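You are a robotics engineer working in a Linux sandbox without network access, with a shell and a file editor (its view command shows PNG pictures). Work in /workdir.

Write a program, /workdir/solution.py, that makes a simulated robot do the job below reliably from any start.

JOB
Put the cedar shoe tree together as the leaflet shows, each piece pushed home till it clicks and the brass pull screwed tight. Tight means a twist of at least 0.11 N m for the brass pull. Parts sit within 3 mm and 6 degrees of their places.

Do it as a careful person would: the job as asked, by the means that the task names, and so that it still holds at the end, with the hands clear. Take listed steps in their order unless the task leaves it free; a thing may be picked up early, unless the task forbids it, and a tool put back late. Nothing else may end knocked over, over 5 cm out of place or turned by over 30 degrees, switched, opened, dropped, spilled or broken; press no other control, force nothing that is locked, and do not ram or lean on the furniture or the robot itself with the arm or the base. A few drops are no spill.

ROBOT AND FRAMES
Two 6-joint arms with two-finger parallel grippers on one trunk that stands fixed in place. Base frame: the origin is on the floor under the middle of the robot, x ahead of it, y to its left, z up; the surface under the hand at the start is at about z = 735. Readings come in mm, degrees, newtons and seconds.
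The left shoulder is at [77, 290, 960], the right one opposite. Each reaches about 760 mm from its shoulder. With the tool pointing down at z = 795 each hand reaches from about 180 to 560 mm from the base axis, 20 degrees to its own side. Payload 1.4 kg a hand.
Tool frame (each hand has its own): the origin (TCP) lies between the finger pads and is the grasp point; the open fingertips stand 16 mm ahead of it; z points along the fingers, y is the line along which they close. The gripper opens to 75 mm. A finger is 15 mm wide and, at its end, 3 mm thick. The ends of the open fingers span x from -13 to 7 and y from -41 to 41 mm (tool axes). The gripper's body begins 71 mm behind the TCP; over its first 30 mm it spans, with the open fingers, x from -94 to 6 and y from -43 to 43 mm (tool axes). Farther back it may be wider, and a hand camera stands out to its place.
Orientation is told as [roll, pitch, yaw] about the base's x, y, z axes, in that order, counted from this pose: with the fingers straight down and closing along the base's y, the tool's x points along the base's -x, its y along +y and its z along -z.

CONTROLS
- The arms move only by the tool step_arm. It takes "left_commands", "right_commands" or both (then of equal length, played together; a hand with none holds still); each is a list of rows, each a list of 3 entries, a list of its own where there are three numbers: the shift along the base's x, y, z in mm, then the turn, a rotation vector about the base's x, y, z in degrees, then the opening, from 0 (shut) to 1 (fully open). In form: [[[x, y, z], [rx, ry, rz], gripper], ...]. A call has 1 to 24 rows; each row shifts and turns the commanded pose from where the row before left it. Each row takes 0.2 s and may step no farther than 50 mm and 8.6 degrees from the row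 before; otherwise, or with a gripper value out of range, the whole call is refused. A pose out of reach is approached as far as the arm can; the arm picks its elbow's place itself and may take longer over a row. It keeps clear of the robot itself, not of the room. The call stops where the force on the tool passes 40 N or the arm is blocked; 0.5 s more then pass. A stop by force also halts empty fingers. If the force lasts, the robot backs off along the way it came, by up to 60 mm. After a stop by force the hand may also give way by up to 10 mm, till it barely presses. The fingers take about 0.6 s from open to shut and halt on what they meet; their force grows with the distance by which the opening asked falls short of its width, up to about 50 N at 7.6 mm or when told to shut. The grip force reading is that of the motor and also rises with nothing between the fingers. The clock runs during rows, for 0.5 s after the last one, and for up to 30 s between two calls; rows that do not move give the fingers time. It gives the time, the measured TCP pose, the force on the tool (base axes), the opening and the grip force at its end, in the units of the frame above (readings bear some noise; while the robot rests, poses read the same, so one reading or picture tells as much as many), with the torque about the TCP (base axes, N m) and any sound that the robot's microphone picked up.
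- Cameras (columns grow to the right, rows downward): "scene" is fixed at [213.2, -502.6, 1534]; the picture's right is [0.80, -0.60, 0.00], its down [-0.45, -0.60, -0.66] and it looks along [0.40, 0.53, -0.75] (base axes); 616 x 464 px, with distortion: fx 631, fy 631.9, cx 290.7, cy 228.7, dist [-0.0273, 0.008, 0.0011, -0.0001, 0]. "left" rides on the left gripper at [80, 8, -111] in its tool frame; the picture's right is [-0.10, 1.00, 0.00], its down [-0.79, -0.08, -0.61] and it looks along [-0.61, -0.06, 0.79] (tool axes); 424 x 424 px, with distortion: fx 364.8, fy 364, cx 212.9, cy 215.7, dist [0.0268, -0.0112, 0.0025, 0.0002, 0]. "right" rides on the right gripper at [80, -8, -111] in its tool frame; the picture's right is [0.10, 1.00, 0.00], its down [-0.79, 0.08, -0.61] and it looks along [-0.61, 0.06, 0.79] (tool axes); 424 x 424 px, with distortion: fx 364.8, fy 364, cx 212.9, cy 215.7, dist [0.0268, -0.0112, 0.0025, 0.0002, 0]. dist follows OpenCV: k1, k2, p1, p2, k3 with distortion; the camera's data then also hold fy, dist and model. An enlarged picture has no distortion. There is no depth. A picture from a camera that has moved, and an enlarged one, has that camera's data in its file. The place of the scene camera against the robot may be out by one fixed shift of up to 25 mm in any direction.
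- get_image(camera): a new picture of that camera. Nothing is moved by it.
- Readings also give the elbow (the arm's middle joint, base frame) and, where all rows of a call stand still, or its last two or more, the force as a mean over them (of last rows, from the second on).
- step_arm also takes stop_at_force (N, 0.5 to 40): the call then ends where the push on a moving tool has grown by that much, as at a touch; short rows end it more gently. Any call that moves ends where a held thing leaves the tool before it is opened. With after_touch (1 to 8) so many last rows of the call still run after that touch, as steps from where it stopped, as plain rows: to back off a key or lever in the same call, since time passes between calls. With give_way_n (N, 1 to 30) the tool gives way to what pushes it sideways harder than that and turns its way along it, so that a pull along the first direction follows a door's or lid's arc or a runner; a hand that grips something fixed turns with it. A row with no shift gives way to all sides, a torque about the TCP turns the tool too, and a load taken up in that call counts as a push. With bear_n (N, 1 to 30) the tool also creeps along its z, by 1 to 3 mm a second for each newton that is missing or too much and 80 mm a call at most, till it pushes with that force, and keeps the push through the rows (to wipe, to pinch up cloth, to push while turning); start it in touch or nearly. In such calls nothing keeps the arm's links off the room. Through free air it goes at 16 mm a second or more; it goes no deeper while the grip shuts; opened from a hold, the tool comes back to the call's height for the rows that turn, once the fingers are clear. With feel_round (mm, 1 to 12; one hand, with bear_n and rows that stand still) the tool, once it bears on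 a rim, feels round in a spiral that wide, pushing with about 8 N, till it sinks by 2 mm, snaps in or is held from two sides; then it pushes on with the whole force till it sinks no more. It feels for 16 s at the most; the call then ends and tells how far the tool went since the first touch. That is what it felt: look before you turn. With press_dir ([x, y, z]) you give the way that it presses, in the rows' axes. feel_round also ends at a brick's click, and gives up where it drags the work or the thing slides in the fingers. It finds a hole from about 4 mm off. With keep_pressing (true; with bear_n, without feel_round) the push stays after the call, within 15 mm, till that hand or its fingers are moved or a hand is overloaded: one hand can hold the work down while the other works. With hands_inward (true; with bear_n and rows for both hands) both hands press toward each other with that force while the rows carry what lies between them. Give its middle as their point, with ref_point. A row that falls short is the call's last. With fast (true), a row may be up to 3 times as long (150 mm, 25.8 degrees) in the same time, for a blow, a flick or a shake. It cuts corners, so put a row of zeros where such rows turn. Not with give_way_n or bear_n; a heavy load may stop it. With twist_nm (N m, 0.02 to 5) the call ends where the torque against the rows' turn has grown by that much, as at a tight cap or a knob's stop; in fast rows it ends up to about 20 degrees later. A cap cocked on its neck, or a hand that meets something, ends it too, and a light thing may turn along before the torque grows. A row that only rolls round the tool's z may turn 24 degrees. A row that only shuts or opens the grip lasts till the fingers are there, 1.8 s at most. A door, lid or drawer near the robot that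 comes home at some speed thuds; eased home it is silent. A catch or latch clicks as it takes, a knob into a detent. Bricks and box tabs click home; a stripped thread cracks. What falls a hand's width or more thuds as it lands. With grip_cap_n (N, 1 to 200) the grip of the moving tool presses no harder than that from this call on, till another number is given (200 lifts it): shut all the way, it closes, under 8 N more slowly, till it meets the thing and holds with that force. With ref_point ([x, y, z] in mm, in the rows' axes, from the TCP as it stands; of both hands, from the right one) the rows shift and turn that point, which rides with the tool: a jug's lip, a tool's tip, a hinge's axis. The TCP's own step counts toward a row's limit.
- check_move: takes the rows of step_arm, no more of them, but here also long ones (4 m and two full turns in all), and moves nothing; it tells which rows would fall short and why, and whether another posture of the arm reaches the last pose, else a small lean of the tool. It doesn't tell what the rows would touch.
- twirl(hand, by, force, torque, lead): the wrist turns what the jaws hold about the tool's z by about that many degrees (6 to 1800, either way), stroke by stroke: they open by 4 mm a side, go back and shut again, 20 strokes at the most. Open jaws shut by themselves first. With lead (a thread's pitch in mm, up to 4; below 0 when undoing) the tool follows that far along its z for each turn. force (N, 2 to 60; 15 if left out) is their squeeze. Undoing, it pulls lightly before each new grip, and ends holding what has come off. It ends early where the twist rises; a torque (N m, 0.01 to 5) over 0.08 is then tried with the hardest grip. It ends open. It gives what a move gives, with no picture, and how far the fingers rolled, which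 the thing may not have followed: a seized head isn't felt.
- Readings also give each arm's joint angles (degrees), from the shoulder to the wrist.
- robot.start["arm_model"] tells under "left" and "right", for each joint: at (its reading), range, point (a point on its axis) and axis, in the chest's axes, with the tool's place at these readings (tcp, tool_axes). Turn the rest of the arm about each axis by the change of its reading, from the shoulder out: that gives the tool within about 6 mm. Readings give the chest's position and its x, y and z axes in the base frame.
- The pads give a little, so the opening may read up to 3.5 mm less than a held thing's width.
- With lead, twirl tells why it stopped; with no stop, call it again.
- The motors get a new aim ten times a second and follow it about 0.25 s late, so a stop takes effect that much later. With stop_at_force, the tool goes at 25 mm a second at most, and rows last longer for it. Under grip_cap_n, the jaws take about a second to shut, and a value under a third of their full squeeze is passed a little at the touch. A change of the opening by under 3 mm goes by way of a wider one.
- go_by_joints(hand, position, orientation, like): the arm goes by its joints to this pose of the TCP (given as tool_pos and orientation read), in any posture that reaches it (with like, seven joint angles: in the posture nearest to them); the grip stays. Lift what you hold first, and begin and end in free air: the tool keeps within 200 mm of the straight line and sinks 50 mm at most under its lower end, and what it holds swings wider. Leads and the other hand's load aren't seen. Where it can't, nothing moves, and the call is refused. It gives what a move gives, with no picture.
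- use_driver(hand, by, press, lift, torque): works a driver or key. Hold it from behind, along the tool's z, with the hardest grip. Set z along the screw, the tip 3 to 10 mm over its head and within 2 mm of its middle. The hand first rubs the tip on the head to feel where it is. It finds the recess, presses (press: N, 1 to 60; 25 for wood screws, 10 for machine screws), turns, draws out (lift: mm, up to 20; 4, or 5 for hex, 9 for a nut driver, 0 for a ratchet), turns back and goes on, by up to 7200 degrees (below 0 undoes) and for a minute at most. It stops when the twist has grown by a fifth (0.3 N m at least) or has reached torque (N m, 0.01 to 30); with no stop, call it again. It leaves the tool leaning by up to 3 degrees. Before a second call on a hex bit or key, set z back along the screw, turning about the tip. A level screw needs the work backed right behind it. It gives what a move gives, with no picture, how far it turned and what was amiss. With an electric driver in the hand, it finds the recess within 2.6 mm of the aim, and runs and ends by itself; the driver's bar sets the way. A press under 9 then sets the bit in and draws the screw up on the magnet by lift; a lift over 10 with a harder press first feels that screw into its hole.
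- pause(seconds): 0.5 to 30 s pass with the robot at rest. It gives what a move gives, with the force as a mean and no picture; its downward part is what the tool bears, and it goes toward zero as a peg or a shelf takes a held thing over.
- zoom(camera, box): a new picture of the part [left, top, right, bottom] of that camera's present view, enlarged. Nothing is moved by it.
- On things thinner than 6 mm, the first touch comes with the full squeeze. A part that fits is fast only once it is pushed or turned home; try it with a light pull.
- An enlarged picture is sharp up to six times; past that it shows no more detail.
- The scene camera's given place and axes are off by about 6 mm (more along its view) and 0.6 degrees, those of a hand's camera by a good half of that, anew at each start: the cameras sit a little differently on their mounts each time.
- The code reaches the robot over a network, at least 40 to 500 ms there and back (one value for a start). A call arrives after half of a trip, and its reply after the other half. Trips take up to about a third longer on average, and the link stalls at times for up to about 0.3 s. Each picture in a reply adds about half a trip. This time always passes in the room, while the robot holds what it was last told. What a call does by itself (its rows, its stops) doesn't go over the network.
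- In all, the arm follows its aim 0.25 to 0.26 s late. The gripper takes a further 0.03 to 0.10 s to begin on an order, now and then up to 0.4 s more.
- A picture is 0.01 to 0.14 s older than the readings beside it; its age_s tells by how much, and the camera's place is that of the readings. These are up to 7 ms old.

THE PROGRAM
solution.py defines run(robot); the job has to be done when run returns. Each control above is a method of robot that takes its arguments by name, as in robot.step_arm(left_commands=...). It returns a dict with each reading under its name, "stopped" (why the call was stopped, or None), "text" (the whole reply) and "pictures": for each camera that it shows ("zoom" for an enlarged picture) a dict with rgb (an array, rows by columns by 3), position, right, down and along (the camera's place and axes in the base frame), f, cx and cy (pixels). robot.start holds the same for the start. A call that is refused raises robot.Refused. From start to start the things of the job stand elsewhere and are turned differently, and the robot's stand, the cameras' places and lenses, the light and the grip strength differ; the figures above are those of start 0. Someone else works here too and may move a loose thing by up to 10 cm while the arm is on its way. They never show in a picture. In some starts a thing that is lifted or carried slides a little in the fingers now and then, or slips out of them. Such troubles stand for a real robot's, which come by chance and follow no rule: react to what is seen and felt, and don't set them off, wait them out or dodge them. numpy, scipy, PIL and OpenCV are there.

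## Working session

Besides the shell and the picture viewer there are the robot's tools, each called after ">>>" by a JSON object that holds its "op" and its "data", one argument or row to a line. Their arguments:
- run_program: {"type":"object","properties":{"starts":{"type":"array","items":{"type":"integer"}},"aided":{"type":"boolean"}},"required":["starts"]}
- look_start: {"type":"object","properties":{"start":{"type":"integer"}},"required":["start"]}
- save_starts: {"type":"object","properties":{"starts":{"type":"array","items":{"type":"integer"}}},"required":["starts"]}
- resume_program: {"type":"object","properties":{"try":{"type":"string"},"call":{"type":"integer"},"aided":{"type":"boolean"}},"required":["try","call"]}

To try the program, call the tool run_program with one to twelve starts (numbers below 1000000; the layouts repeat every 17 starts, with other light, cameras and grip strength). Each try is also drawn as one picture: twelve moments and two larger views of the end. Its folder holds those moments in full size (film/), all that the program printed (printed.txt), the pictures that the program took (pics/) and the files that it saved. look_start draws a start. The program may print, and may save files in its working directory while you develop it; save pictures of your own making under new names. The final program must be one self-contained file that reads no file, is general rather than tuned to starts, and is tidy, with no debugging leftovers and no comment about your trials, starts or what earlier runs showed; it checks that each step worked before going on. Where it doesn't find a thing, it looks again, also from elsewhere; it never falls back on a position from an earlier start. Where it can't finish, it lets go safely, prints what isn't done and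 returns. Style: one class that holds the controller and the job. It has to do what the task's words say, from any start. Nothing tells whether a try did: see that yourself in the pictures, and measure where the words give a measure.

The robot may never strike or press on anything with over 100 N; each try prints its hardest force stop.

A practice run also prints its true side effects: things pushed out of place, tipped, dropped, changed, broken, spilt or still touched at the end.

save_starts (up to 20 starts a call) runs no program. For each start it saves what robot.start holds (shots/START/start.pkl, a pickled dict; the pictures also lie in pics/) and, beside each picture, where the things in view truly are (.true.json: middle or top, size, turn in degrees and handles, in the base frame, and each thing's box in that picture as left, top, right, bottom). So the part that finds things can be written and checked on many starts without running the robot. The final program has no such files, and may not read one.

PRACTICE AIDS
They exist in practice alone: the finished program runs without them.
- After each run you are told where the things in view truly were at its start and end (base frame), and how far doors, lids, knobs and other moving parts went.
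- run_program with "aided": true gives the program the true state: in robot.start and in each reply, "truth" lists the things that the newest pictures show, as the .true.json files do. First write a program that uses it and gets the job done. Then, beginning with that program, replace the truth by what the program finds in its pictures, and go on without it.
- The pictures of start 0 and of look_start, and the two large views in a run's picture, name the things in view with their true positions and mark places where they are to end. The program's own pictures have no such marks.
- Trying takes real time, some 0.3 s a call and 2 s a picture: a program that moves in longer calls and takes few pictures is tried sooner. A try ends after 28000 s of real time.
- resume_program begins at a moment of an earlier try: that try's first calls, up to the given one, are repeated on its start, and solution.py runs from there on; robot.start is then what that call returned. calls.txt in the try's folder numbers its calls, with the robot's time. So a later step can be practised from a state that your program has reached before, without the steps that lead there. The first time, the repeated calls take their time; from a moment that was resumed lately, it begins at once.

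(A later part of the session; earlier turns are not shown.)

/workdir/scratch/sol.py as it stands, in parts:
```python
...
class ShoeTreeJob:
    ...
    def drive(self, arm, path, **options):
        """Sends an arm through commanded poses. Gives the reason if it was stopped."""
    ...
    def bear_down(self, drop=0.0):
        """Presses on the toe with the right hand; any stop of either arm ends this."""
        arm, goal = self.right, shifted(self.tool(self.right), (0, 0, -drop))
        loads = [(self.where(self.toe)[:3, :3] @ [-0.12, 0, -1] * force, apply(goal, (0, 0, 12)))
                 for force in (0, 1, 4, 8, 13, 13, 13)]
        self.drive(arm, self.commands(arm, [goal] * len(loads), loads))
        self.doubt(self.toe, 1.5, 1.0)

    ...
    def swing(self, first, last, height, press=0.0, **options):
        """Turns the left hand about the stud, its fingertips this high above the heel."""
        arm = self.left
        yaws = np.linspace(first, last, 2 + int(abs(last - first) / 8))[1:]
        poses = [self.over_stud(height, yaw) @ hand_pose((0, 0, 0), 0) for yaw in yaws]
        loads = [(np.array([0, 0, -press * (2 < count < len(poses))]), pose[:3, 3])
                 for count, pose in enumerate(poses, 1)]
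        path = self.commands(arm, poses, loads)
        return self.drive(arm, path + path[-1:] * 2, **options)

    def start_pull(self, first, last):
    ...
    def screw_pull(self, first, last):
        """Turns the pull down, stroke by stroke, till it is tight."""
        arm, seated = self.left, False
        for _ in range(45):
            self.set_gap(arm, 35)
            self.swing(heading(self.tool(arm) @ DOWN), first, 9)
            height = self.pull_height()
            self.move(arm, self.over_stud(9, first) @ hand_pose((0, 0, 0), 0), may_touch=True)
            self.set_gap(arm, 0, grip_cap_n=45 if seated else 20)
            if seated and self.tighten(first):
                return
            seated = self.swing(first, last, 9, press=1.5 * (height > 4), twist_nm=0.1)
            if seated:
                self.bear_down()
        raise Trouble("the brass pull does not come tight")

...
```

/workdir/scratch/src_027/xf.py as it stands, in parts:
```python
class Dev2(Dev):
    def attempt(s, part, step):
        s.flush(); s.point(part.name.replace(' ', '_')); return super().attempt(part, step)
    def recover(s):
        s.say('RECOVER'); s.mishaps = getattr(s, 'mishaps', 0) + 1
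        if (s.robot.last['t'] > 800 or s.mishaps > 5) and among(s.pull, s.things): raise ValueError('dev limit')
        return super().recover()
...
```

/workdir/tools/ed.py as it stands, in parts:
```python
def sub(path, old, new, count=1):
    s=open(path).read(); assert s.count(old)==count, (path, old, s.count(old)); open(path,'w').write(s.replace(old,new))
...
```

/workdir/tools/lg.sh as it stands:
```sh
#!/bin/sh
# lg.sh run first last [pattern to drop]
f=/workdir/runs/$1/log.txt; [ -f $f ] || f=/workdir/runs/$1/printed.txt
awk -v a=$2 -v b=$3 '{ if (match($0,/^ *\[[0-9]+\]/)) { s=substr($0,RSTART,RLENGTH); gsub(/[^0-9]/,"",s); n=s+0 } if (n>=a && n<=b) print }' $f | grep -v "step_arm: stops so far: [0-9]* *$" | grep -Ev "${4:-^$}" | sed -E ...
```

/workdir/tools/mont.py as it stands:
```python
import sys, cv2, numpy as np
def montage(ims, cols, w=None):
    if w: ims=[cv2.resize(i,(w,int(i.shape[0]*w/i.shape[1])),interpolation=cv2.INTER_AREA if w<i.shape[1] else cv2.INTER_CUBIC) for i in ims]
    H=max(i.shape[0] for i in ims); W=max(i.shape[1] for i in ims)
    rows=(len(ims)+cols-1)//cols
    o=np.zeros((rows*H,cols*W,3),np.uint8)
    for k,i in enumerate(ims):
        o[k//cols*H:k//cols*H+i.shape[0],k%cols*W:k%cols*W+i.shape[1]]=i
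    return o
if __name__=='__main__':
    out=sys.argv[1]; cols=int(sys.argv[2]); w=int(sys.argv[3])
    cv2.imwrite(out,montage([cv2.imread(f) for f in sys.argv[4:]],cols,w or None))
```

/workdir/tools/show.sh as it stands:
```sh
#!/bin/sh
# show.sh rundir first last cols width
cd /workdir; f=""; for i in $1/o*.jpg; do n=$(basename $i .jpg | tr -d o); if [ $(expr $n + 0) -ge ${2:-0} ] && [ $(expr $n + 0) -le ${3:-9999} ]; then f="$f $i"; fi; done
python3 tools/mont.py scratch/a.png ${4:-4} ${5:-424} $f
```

```bash
cd /workdir && W=150 tools/lg.sh 027_start31 36 56 "track (right|left) (heel|first|second|brass)" | head -60; echo ....; W=150 tools/lg.sh 027_start25 345 375 "track (right|left) (heel|first|second)" | head -70
```

```text
[36] gap right 0 -> 24.2 force 31.1
[37] track right side wing held: True q=[0.69, 0.69] shown=0.72 n=139 [-1.5 -0. 0.8 -0.1 -0.3 0.2] vs truth [2.4 -3.7 1.1] 
[38] move right to [245.6 -124.1 831.8] miss [-0.1 0.2 -0.3 0.1 -0. 0.2]
[39] track right side wing held: True q=[0.97] shown=0.76 n=146 [-0.3 -0.1 -0.2 -0. 0.1 0.] vs truth [1.6 -1.1 0.5] 
[39] track right toe block: True q=[0.91] shown=0.48 n=131 [-1.9 -1.7 -0. -0.3 0.1 -0.] vs truth [2.1 -3.5 0.] 
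[40] move right to [247.9 -124.5 766.7] miss [-0.5 0.7 -0.1 0.1 0.1 -0.3]
[41] track right side wing held: True q=[0.96] shown=0.76 n=147 [-0.1 -0. -0.1 0. 0.1 0.] vs truth [2.3 -1.8 -0.6] 
[41] track right toe block: True q=[0.9] shown=0.32 n=77 [-0. -0.2 -0.4 -0. -0. 0.1] vs truth [2. -3.6 0.] 
[42] move right to [256.3 -124.7 757.3] miss [0.2 0.7 -0.1 -0. -0.1 0.1]
[43] track right side wing held: True q=[0.94] shown=0.76 n=147 [-0.1 -0. -0. -0. 0.1 0.] vs truth [2.5 -2.9 -0.] 
[43] track right toe block: True q=[0.84, 0.83] shown=0.28 n=66 [-0.4 0.4 0.2 0. 0.1 0.] vs truth [2. -3.6 0.] 
[44] move right to [256.3 -124.8 756.4] miss [-0.6 0.7 0.1 -0.1 -0.1 0.3]
[45] move right to [256.3 -124.8 753.9] miss [-0.6 -0.4 1.1 -0.1 0.3 -0.2]
[46] gap right 30.0 -> 30.0 force 0.0
[47] move right to [256. -124.8 809.5] miss [2.4 1.4 2.6 0.5 -0.2 -0.3]
[48] move right to [287. -142.9 837.] miss [0. -1.8 -0.4 0.2 -0.1 -0.5]
[49] track right toe block: False q=[0.0, 0.0] shown=0.63 n=162 
[49] detect right toe block: False 
[49] track right side wing: True q=[0.98] shown=0.76 n=165 [0.6 0.2 -0.8 -0.1 -0.1 0.2] vs truth [3.5 -2.6 0.] 
[50] track right toe block: False q=[0.0, 0.0] shown=0.62 n=160 
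[50] detect right toe block: False 
[50] track right side wing: True q=[0.98] shown=0.76 n=164 [-0.1 0. -0.1 0. 0. -0.] vs truth [2.2 -2.9 0.] 
Trouble with the side wing: the toe block is not where it should be.
[50] RECOVER
[51] move right to [283.6 -390. 940.9] miss [-0.9 -0.5 1.3 0.2 0.3 -0.3]
[52] move right to [282.5 -176.2 954.5] miss [0.1 1.7 0.5 0.6 -0.2 -0.]
[53] detect right toe block: True (array([363.2, -147.3, 735.]), -93) vs truth [0.4 -2.9 0.] 
[53] track right side wing: True q=[0.94] shown=1.00 n=151 [-0.7 -1.6 -0.2 -0. -0. 0.3] vs truth [2.3 -2.8 0.] 
[53] wing misfit [-61.1 -83.3 0. 0. 0. 2.8]
[53] PICK right side wing
[54] move right to [255.1 -180.2 835.8] miss [-0.1 -1.2 -0.1 -0.5 -0. -0.2]
[55] track right toe block: True q=[0.88] shown=0.17 n=51 [-1.1 2.2 1.6 0.2 0.2 -0.1] vs truth [1.7 -4. 0.] 
[55] track right side wing: True q=[0.92] shown=1.00 n=201 [-0.7 0.7 -0. -0. 0.1 -0.1] vs truth [2.7 -2.3 0.] 
[56] move right to [255.5 -142.6 806.7] miss [-0.2 -1.5 0.7 0.1 0.3 0.]
....
[345] move right to [326.6 -185.7 817.2] miss [2. 2.1 -0.4 0.5 -0.3 0.1]
[346] move right to [283.6 -390. 940.9] miss [-0.1 0.2 -0.5 -0.1 -0.2 -0.2]
[346] CHECKPOINT brass_pull t 604.3
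[346] PICK right brass pull
[347] move left to [283.6 390. 940.9] miss [2.3 -7.1 5.4 0.5 0.7 -0.1]
[349] move right to [451.2 -425.4 827.6] miss [-0.6 -0.2 1.5 -0.5 0. -0.2]
[350] track right brass pull: True q=[0.97] shown=1.00 n=72 [0.3 -2.3 -0.2 -0.1 -0.1 -0.2] 
[351] move right to [495. -409.5 796.8] miss [0.5 -0.6 0.1 -0.1 -0.1 0.]
[352] track right brass pull: True q=[0.96] shown=1.00 n=78 [-0.3 0. 0.9 -0. -0.1 -0.] 
[353] move right to [497.2 -408.6 792.5] miss [2.3 -0.8 0.4 -0.1 -0.1 -0.2]
[354] move right to [516. -401.7 757.9] miss [-0.8 0.4 -0.1 0.1 0.2 0.1]
[355] gap right 0 -> 23.8 force 29.9
[356] track right brass pull held: True q=[0.87] shown=0.73 n=58 [0.1 0.1 0.6 0.1 -1. -0.] 
[356] PUT brass pull [408. 60. 735.] 20
 [357] step_arm: stopped in row 12 (right hand): the held thing left the tool
Trouble with the brass pull: the brass pull has slipped out of the fingers.
[357] RECOVER
Traceback (most recent call last):
 File "solution.py", line 1498, in attempt
 step()
 ~~~~^^
 File "solution.py", line 1433, in fit_pull
 self.ready_pull()
 ~~~~~~~~~~~~~~~^^
 File "solution.py", line 1182, in ready_pull
 if not any(self.relay_pull(arm, *way) for way in ways for arm in self.arms[::-1]):
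 ~~~^^^^^^^^^^^^^^^^^^^^^^^^^^^^^^^^^^^^^^^^^^^^^^^^^^^^^^^^^^^^^^^^^^^^^^^
 File "solution.py", line 1182, in <genexpr>
 if not any(self.relay_pull(arm, *way) for way in ways for arm in self.arms[::-1]):
 ~~~~~~~~~~~~~~~^^^^^^^^^^^
 File "solution.py", line 1168, in relay_pull
 self.put_down(pull, site @ rest.pose)
 ~~~~~~~~~~~~~^^^^^^^^^^^^^^^^^^^^^^^^
 File "solution.py", line 1631, in put_down
 s.say('PUT', thing.name, pose[:3, 3], round(heading(pose))); return super().put_down(thing, pose)
 ~~~~~~~~~~~~~~~~^^^^^^^^^^^^^
 File "solution.py", line 1081, in put_down
 self.carry(thing, pose)
 ~~~~~~~~~~^^^^^^^^^^^^^
 File "solution.py", line 1076, in carry
 self.move(thing.holder, *route, speed=30)
 ~~~~~~~~~^^^^^^^^^^^^^^^^^^^^^^^^^^^^^^^^
 File "solution.py", line 878, in move
 self.glide(arm, *goals, speed=speed)
 ~~~~~~~~~~^^^^^^^^^^^^^^^^^^^^^^^^^^
 File "solution.py", line 1591, in glide
 super().glide(arm, *goals, **k)
 ~~~~~~~~~~~~~^^^^^^^^^^^^^^^^^^
 File "solution.py", line 869, in glide
 stopped = self.drive(arm, path + path[-1:] * 2)
 File "solution.py", line 832, in drive
 raise Trouble(f"the {thing.name} has slipped out of the fingers")
RuntimeError: the brass pull has slipped out of the fingers

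During handling of the above exception, another exception occurred:

Traceback (most recent call last):
 File "solution.py", line 1610, in run
 try: experiment(job)
 ~~~~~~~~~~^^^^^
 File "solution.py", line 1642, in experiment
 j.run()
 ~~~~~^^
 File "solution.py", line 1513, in run
 while steps and self.attempt(*steps[0]):
 ~~~~~~~~~~~~^^^^^^^^^^^
 File "solution.py", line 1623, in attempt
 s.flush(); s.point(part.name.replace(' ', '_')); return super().attempt(part, step)
 ~~~~~~~~~~~~~~~^^^^^^^^^^^^
 File "solution.py", line 1501, in attempt
```

```bash
cd /workdir && sed -i "s/s.robot.last\['t'\] > 800 or s.mishaps > 5/s.robot.last['t'] > globals().get('LIMIT', 900) or s.mishaps > 6/" src/xf.py && cat > src/xr.py <<'E'
RESUME='/workdir/runs/027_start25/cp_end.pkl'; LIMIT=1200
def experiment(j):
    j.__class__ = Dev2; j.mishaps = 0
    j.recover(); print(j.attempt(j.pull, j.fit_pull)); j.recover()
E
tools/build.sh src/dev.py src/xf.py src/xr.py && tail -3 runs/027_start25/calls.txt | cut -c1-200; tail -2 runs/027_start25/log.txt
```

```text
355 621.2 s step_arm
356 621.4 s get_image
357 624.4 s step_arm
ValueError: dev limit
[357] CHECKPOINT end t 624.4
```

>>> {"op": "resume_program", "data": {
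  "try": "027_start25",
  "call": 357,
  "aided": true
}}

```text
start 25: the program ran to its end; ended at 969 s after 161 calls; force stops 0; side effects: none; picture: runs/028_start25/film.png
truly, at the start (base frame, mm): cedar toe block middle [599.0, -249.0, 761.0], turned -168.0 degrees; cedar side wing middle [512.0, -284.0, 759.0], turned -27.0 degrees; brass tube middle [478.0, -103.0, 753.0], turned 163.0 degrees; brass tube middle [517.0, -115.0, 753.0], turned 163.0 degrees; cedar heel block middle [538.0, 35.0, 760.0], turned -14.0 degrees; brass pull middle [515.0, -396.0, 749.0], turned 22.0 degrees; pivot pin middle [480.0, 128.0, 759.0], turned 180.0 degrees; pin block middle [480.0, 180.0, 749.0], turned -90.0 degrees; tube rest middle [498.0, -109.0, 744.0], turned -107.0 degrees; knurled nut middle [555.0, 175.0, 744.0], turned 180.0 degrees; tie bar middle [617.0, 175.0, 740.0], turned -88.0 degrees
truly, at the end (base frame, mm): cedar toe block middle [333.0, -133.0, 761.0], turned -16.0 degrees; cedar side wing middle [295.0, -117.0, 760.0], turned -14.0 degrees; brass tube middle [345.0, -39.0, 749.0], turned -13.0 degrees; brass tube middle [345.0, -39.0, 771.0], turned -14.0 degrees; cedar heel block middle [357.0, 25.0, 760.0], turned 167.0 degrees; brass pull middle [356.0, 18.0, 800.0], turned -34.0 degrees; last pin middle [480.0, 180.0, 773.0], turned 180.0 degrees; pin block middle [480.0, 180.0, 749.0], turned -90.0 degrees; height ring middle [555.0, 235.0, 741.0], turned 180.0 degrees; pivot pin middle [480.0, 128.0, 759.0], turned 180.0 degrees; tube rest middle [523.0, -143.0, 744.0], turned -107.0 degrees; knurled nut middle [555.0, 175.0, 744.0], turned 180.0 degrees
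[518] CHECKPOINT end t 968.7
```

```bash
cd /workdir && W=150 tools/lg.sh 028_start25 357 470 "track (right|left) (heel|first|second|toe)" | head -130; tools/show.sh runs/028_start25 357 420 6 300
```

```text
[357] RECOVER
[358] gap right 10.0 -> 10.1 force 0.0
[359] move right to [374.8 -305.4 837.9] miss [-3.3 -0.5 0.4 -0.2 -0. -0.2]
[360] move right to [334.8 -319.1 856.5] miss [1.4 -0.9 0.6 0. -0. 0.2]
[361] move right to [283.6 -390. 940.9] miss [0.8 1.1 -2.1 0.4 0.2 -0.2]
[361] CHECKPOINT brass_pull t 632.6
[362] move right to [331.5 -294.7 965.3] miss [0.8 -0.1 -1.1 0.2 0.1 0.1]
[363] detect right brass pull: True (array([387.4, -401.9, 742.4]), 140) 
[363] PICK right brass pull
[364] move right to [312.6 -325.1 807.2] miss [-0.3 -0.5 0.3 -0. -0. 0.3]
[365] track right brass pull: True q=[1.0] shown=1.00 n=61 [-2.4 -2.8 -2.2 -0.2 0.2 -0.4] 
[366] move right to [350.4 -362.3 786.8] miss [-0.7 0.3 1.5 -0.3 0.1 -0.]
[367] track right brass pull: True q=[0.97] shown=1.00 n=66 [-0.1 1.7 -2.4 0.1 -0.2 0.] 
[368] move right to [353.1 -365.7 783.1] miss [2.2 -0.9 0.7 -0.2 -0.1 -0.]
[369] move right to [371.7 -385. 753.5] miss [-0.3 -0.9 1.3 -0.3 -0.1 -0.1]
[370] move right to [371.7 -385. 753.5] miss [0.9 0.5 0.1 0. 0.1 0.1]
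[371] move right to [371.7 -385. 753.5] miss [-0.2 -1. 1. 0.1 -0.1 -0.]
[372] gap right 0 -> 23.8 force 30.0
[373] track right brass pull held: True q=[1.0] shown=0.74 n=48 [0. 0.2 0.2 0.1 0.1 0.] 
[373] PUT brass pull [400. 80. 735.] 110
[374] move right to [401.6 76.2 822.] miss [-0.7 0.6 -5.4 -0.5 -0.4 -0.2]
[376] track right brass pull held: True q=[1.0] shown=0.74 n=48 [0.1 -0. 0.2 -0. -0.1 0.] 
[377] move right to [401.6 76.2 772.3] miss [0.3 -0.4 -1.9 -0.4 -0.1 -0.1]
[378] track right brass pull held: True q=[0.97] shown=0.74 n=48 [-0. 0. 0.1 0. 0. 0.] 
[379] move right to [401.6 76.2 760.2] miss [1.8 -0.5 4.4 -0.1 -0.2 -0.1]
[380] gap right 39.8 -> 39.8 force 0.1
[381] move right to [413.2 46.1 811.9] miss [0.6 1.8 0.7 0.3 -0.2 0.1]
[382] move right to [412.6 50.1 855.6] miss [-1.7 -0.1 -0.9 0.1 -0. 0.]
[383] track right brass pull: True q=[1.0] shown=1.00 n=63 [-1. 1.3 -0.6 0. 0.1 0.2] 
[383] PICK left brass pull
[384] move right to [283.6 -390. 940.9] miss [-0.4 1.5 1.8 0.7 0.3 0.]
[385] move left to [380.1 92.6 854.] miss [-1.6 8.2 -13.3 -0.6 2.7 0.4]
[387] move left to [380.1 92.6 854.] miss [-0.2 0.3 -3.3 0.4 0.5 -0.]
[388] track left brass pull: True q=[1.0] shown=1.00 n=65 [-0.8 0. -0.3 0.1 0.1 0.1] 
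[389] move left to [401. 80.5 804.] miss [-2.2 1.1 1.3 0.1 0.3 -0.2]
[390] track left brass pull: True q=[1.0] shown=1.00 n=68 [0. 0.2 -0. 0. 0.1 0.] 
[391] move left to [401. 80.5 799.] miss [-1.1 0.9 -0. 0.2 0.2 -0.]
[392] move left to [401. 80.5 759.] miss [-0.7 1.4 0.6 0.2 0. -0.]
[393] move left to [401. 80.5 759.] miss [0.4 0.6 -0.5 -0.1 -0.3 -0.]
[394] gap left 0 -> 23.8 force 29.6
[395] track left brass pull held: True q=[1.0] shown=0.69 n=49 [-0.1 -0.2 0.5 -0.3 1.4 0.] 
[396] move left to [325.9 7.1 844.9] miss [1.5 -0.7 -1.9 1.2 1.6 0.2]
[397] track left brass pull held: True q=[1.0] shown=0.69 n=49 [-0.2 -0.1 0.4 -0.3 -0.2 -0.] 
[398] move right to [325.5 -262. 838.1] miss [-0.6 -0.1 -1.3 -0.2 0.7 0.5]
[399] track right brass pull held: None q=[0.71] shown=0.67 n=29 
[400] move right to [326.1 -215.1 818.] miss [1.3 -0.3 0.7 -0.1 -0. 0.]
[401] track right brass pull held: None q=[0.84] shown=0.68 n=34 
[402] move right to [326.2 -211.9 814.1] miss [-1.2 0.5 -1.1 -0.2 0.3 0.2]
[403] move right to [326.2 -184.2 778.6] miss [0.4 -0.7 -0.2 -0. 0.1 0.]
[405] move left to [325.1 7.3 833.4] miss [-0.6 1.2 -1. 0.4 0.5 -0.1]
[406] move left to [325.1 7.3 833.4] miss [-0.4 1.1 0.1 -0.2 -0.1 0.]
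[407] track left brass pull held: True q=[1.0] shown=0.63 n=45 [-0.1 -0. 0.3 -0.2 -0.2 -0.] 
[408] move left to [325.1 7.5 824.2] miss [1.3 -1.2 2.6 -0.3 -0.5 -0.]
[409] move left to [325.1 7.5 824.2] miss [-1.7 2.4 -1.6 0.4 0.4 0.]
[410] track left brass pull held: True q=[1.0] shown=0.58 n=41 [-0.1 0. 0.2 -0.1 -0.2 -0.] 
[411] move left to [325.5 7.7 821.5] miss [0.1 -0.3 0.5 0. -0.1 -0.]
[412] move left to [325.5 7.7 810.] miss [0.6 -0.2 3.3 -0.2 -0.1 0.2]
[413] track left brass pull held: True q=[1.0] shown=0.62 n=44 [-0.2 -0. 0.1 -0. 0.1 -0.] 
[414] swing 50 -120 h 12.8 -> -120 twist 0.02 
[415] gap left 35 -> 34.7 force 0.0
[417] swing -120 50 h 9.0 -> 50 twist 0.0 
[418] track left brass pull: True q=[1.0] shown=0.91 n=64 [2.3 -0.8 4.4 -0. -0. -0.1] 
[418] pull height 6.1
[419] move left to [326.2 6.7 810.] miss [1.8 -2.4 1.3 -0.5 -0.2 0.2]
[420] gap left 0 -> 23.8 force 17.3
[421] swing 50 -120 h 9.0 -> -120 twist 0.05 
[422] gap left 35 -> 34.7 force 0.2
[423] swing -120 50 h 9.0 -> 50 twist -0.02 
[424] track left brass pull: True q=[1.0] shown=0.91 n=64 [1.2 -0.6 3.6 -0. 0. -0.] 
[424] pull height 5.7
[425] move left to [327.4 6.9 810.] miss [-0.7 -0.3 1.4 -0.3 -0.1 -0.1]
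[426] gap left 0 -> 23.8 force 17.4
[427] swing 50 -120 h 9.0 -> -120 twist 0.06 
[428] gap left 35 -> 34.7 force 0.0
[429] swing -120 50 h 9.0 -> 50 twist 0.01 
[430] track left brass pull: True q=[1.0] shown=0.93 n=66 [0.7 -0.7 3.2 -0. -0. -0.1] 
[430] pull height 5.2
[431] move left to [328.2 7. 810.] miss [0.2 -0.4 0. -0. -0.1 0.]
[432] gap left 0 -> 23.8 force 18.2
[433] swing 50 -120 h 9.0 -> -120 twist 0.01 
[434] gap left 35 -> 34.7 force 0.0
[436] swing -120 50 h 9.0 -> 50 twist -0.01 
[437] track left brass pull: True q=[1.0] shown=0.96 n=67 [0.5 -0.4 2.4 -0. 0. 0.1] 
[437] pull height 4.8
[438] move left to [328.7 7.2 810.] miss [-0.4 0.1 0.4 -0.2 -0. -0.]
[439] gap left 0 -> 23.8 force 18.9
[440] swing 50 -120 h 9.0 -> -120 twist 0.05 
[441] gap left 35 -> 34.7 force 0.1
[442] swing -120 50 h 9.0 -> 50 twist -0.01 
[443] track left brass pull: True q=[1.0] shown=0.94 n=66 [0. -0.7 2.5 -0. 0. 0.1] 
[443] pull height 4.2
[444] move left to [329.3 7.4 810.] miss [-0.3 -0.5 0.2 -0.2 0.1 -0.1]
[445] gap left 0 -> 23.8 force 18.2
[446] swing 50 -120 h 9.0 -> -120 twist 0.03 
[447] gap left 35 -> 34.7 force 0.1
[448] swing -120 50 h 9.0 -> 50 twist -0.06 
[449] track left brass pull: True q=[1.0] shown=0.94 n=66 [0.2 -0.7 2.2 -0. 0. 0.2] 
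[449] pull height 3.8
[450] move left to [330.1 7.7 810.] miss [-0.3 0.9 -0.2 0.1 0.2 -0.]
[451] gap left 0 -> 23.8 force 17.9
[453] swing 50 -120 h 9.0 -> -120 twist 0.04 
[454] gap left 35 -> 34.7 force 0.0
[456] swing -120 50 h 9.0 -> 50 twist 0.01 
[457] track left brass pull: True q=[1.0] shown=0.93 n=65 [1.2 -1.1 1.8 -0. 0. 0.2] 
[457] pull height 3.4
[458] move left to [331.7 7.7 810.] miss [-0.2 -0.2 0.1 0.1 0. 0.]
[459] gap left 0 -> 23.8 force 17.7
[460] swing 50 -120 h 9.0 -> -120 twist 0.03 
[461] gap left 35 -> 34.7 force 0.0
[463] swing -120 50 h 9.0 -> 50 twist -0.01 
[464] track left brass pull: True q=[1.0] shown=0.93 n=65 [0.4 -0.7 1.2 -0. 0. 0.2] 
[464] pull height 2.9
[465] move left to [332.7 7.9 810.] miss [0.2 0.6 -0.4 -0.1 0.2 0.2]
[466] gap left 0 -> 23.8 force 18.4
[468] swing 50 -120 h 9.0 -> -120 twist 0.05 
[469] gap left 35 -> 34.7 force 0.0
[470] swing -120 50 h 9.0 -> 50 twist -0.02 
```

View /workdir/scratch/a.png

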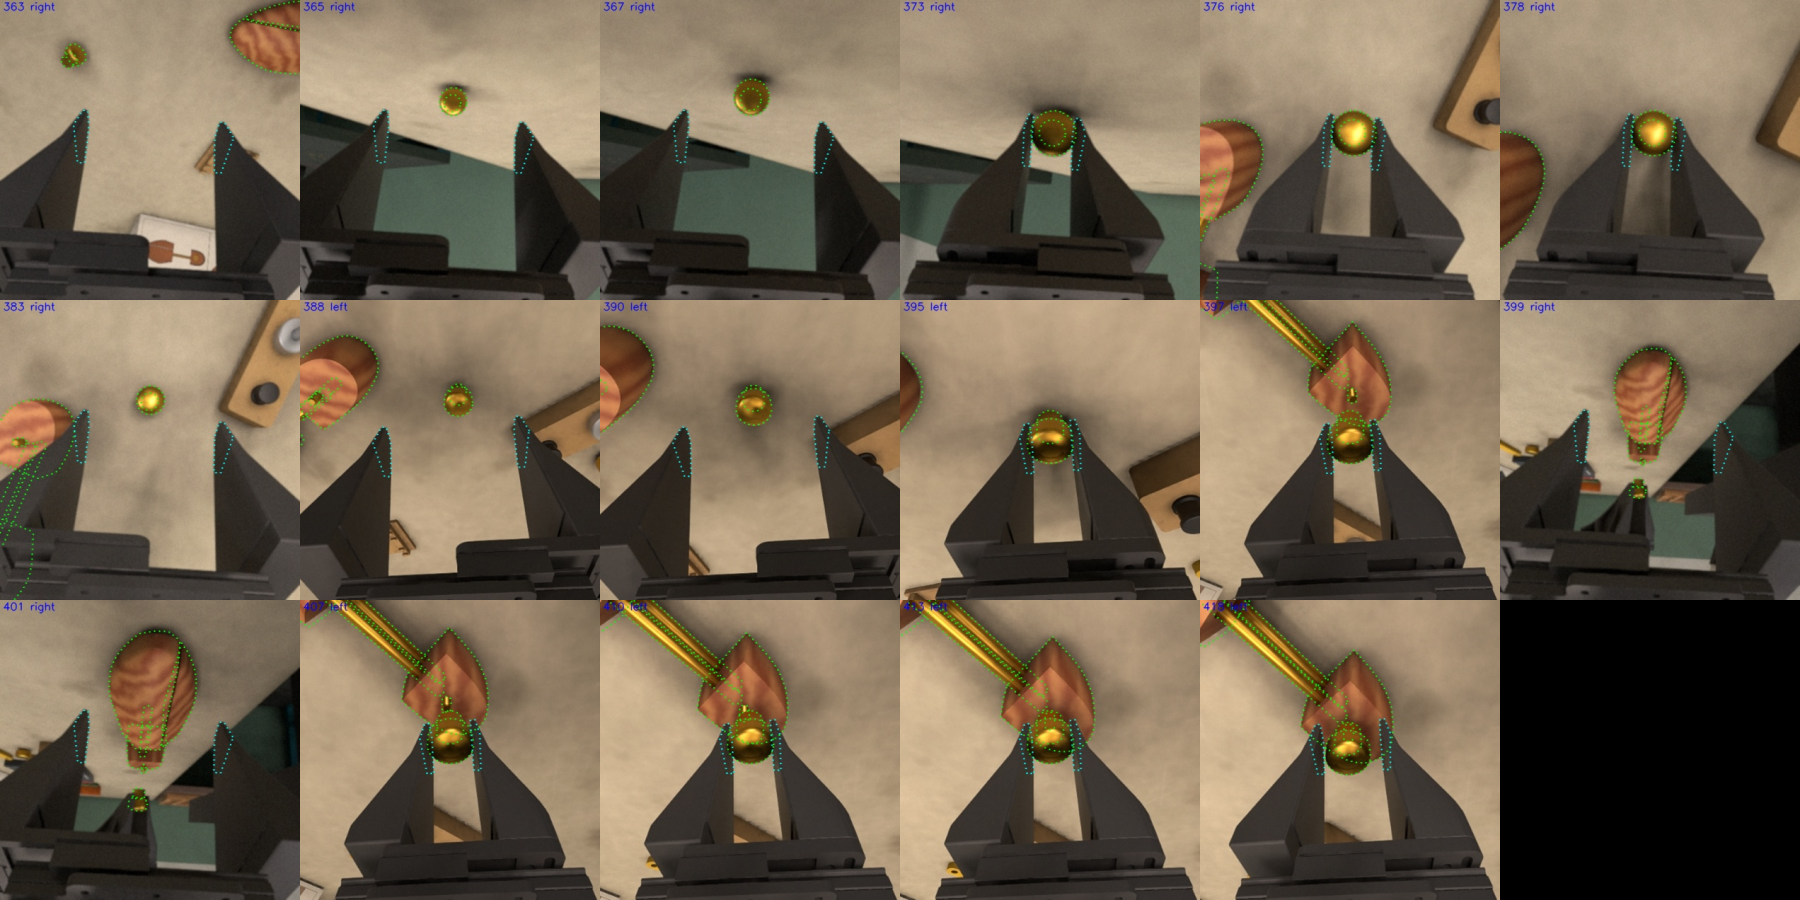

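```bash
cd /workdir && W=130 tools/lg.sh 028_start25 470 530 "track|gap left" | head -70; tools/build.sh src/dev.py src/xf.py; rm -rf scratch/src_029; cp -r src scratch/src_029
```

```text
[470] swing -120 50 h 9.0 -> 50 twist -0.02 
[471] pull height 2.5
[472] move left to [334. 8.1 810.] miss [0.7 0.3 0.1 0. -0.2 -0.]
[474] swing 50 -120 h 9.0 -> -120 twist 0.03 
[477] swing -120 50 h 9.0 -> 50 twist -0.02 
[478] pull height 1.9
[479] move left to [334.9 8.2 810.] miss [1. -0.5 -0.2 -0.1 -0.1 0.1]
[482] swing 50 -120 h 9.0 -> -120 twist 0.06 
[484] swing -120 50 h 9.0 -> 50 twist -0.04 
[485] pull height 1.4
[486] move left to [336.2 8.4 810.] miss [0.2 -0.9 0.1 0.1 0. 0.1]
[489] swing 50 -120 h 9.0 -> -120 twist 0.08 
[491] swing -120 50 h 9.0 -> 50 twist -0.03 
[492] pull height 1.0
[493] move left to [337. 8.6 810.] miss [0.5 0.3 1.1 0.1 -0.2 -0.1]
 [495] step_arm: stopped in row 18 (left hand): the torque grew by the amount asked
[495] swing 50 -120 h 9.0 -> -74 twist -0.07 stopped in row 18 (left hand): the torque grew by the amount asked
 [498] step_arm: stopped in row 6 (right hand): the held thing left the tool
[498] swing -74 50 h 9.0 -> -45 twist 0.03 stopped in row 6 (right hand): the held thing left the tool
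[499] pull height 0.3
[500] move left to [336.4 11.4 810.] miss [-1.6 2.3 -5.7 0.2 1. -0.2]
[502] move left to [336.4 11.4 810.] miss [0.8 -0.9 1. -0.1 -0.3 -0.2]
[504] swing 50 47 h 9.0 -> 48 twist 0.11 
[505] swing 47 44 h 9.0 -> 45 twist 0.17 
[506] swing 44 41 h 9.0 -> 42 twist 0.16 
[507] swing 41 38 h 9.0 -> 39 twist 0.17 
[508] swing 38 35 h 9.0 -> 37 twist 0.16 
[509] swing 35 32 h 9.0 -> 34 twist 0.24 
[510] swing 32 29 h 9.0 -> 32 twist 0.34 
[511] swing 29 26 h 9.0 -> 30 twist 0.41 
[513] move left to [340.6 8.1 872.] miss [1.9 -0.9 -0.6 -0.3 -0.1 0.1]
[514] move left to [319.3 -3.3 906.1] miss [0.8 -0.1 -0.8 -0.2 -0. -0.1]
[515] detect left brass pull: True (array([343.6, 7. , 788.4]), 0) 
[515] pull height -1.3
[516] move right to [321.2 -190.6 811.9] miss [-4.2 -1.1 1.8 -0.2 0.2 -0.4]
[517] move right to [283.6 -390. 940.9] miss [-0.2 0.7 -2.1 0.5 0. 0.]
True
[517] RECOVER
[518] move left to [283.6 390. 940.9] miss [-1.2 -2.5 1.2 -0.9 0.4 0.1]
[518] CHECKPOINT end t 968.7
```

```bash
cd /workdir && python3 - <<'E'
import sys; sys.path.insert(0,'tools')
from ed import *
sub(S,'''        return self.drive(arm, path + path[-1:] * 2, **options)
''','''        stopped = self.drive(arm, path + path[-1:] * 2, **options)
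        if stopped:
            self.bear_down()
        return stopped
''')
sub(S,'''twist_nm=0.1)
            if seated:
                self.bear_down()
''','''twist_nm=0.1)
''')
E
tools/build.sh src/dev.py src/xf.py; rm -rf scratch/src_029; cp -r src scratch/src_029
```

```text
(no output)
```

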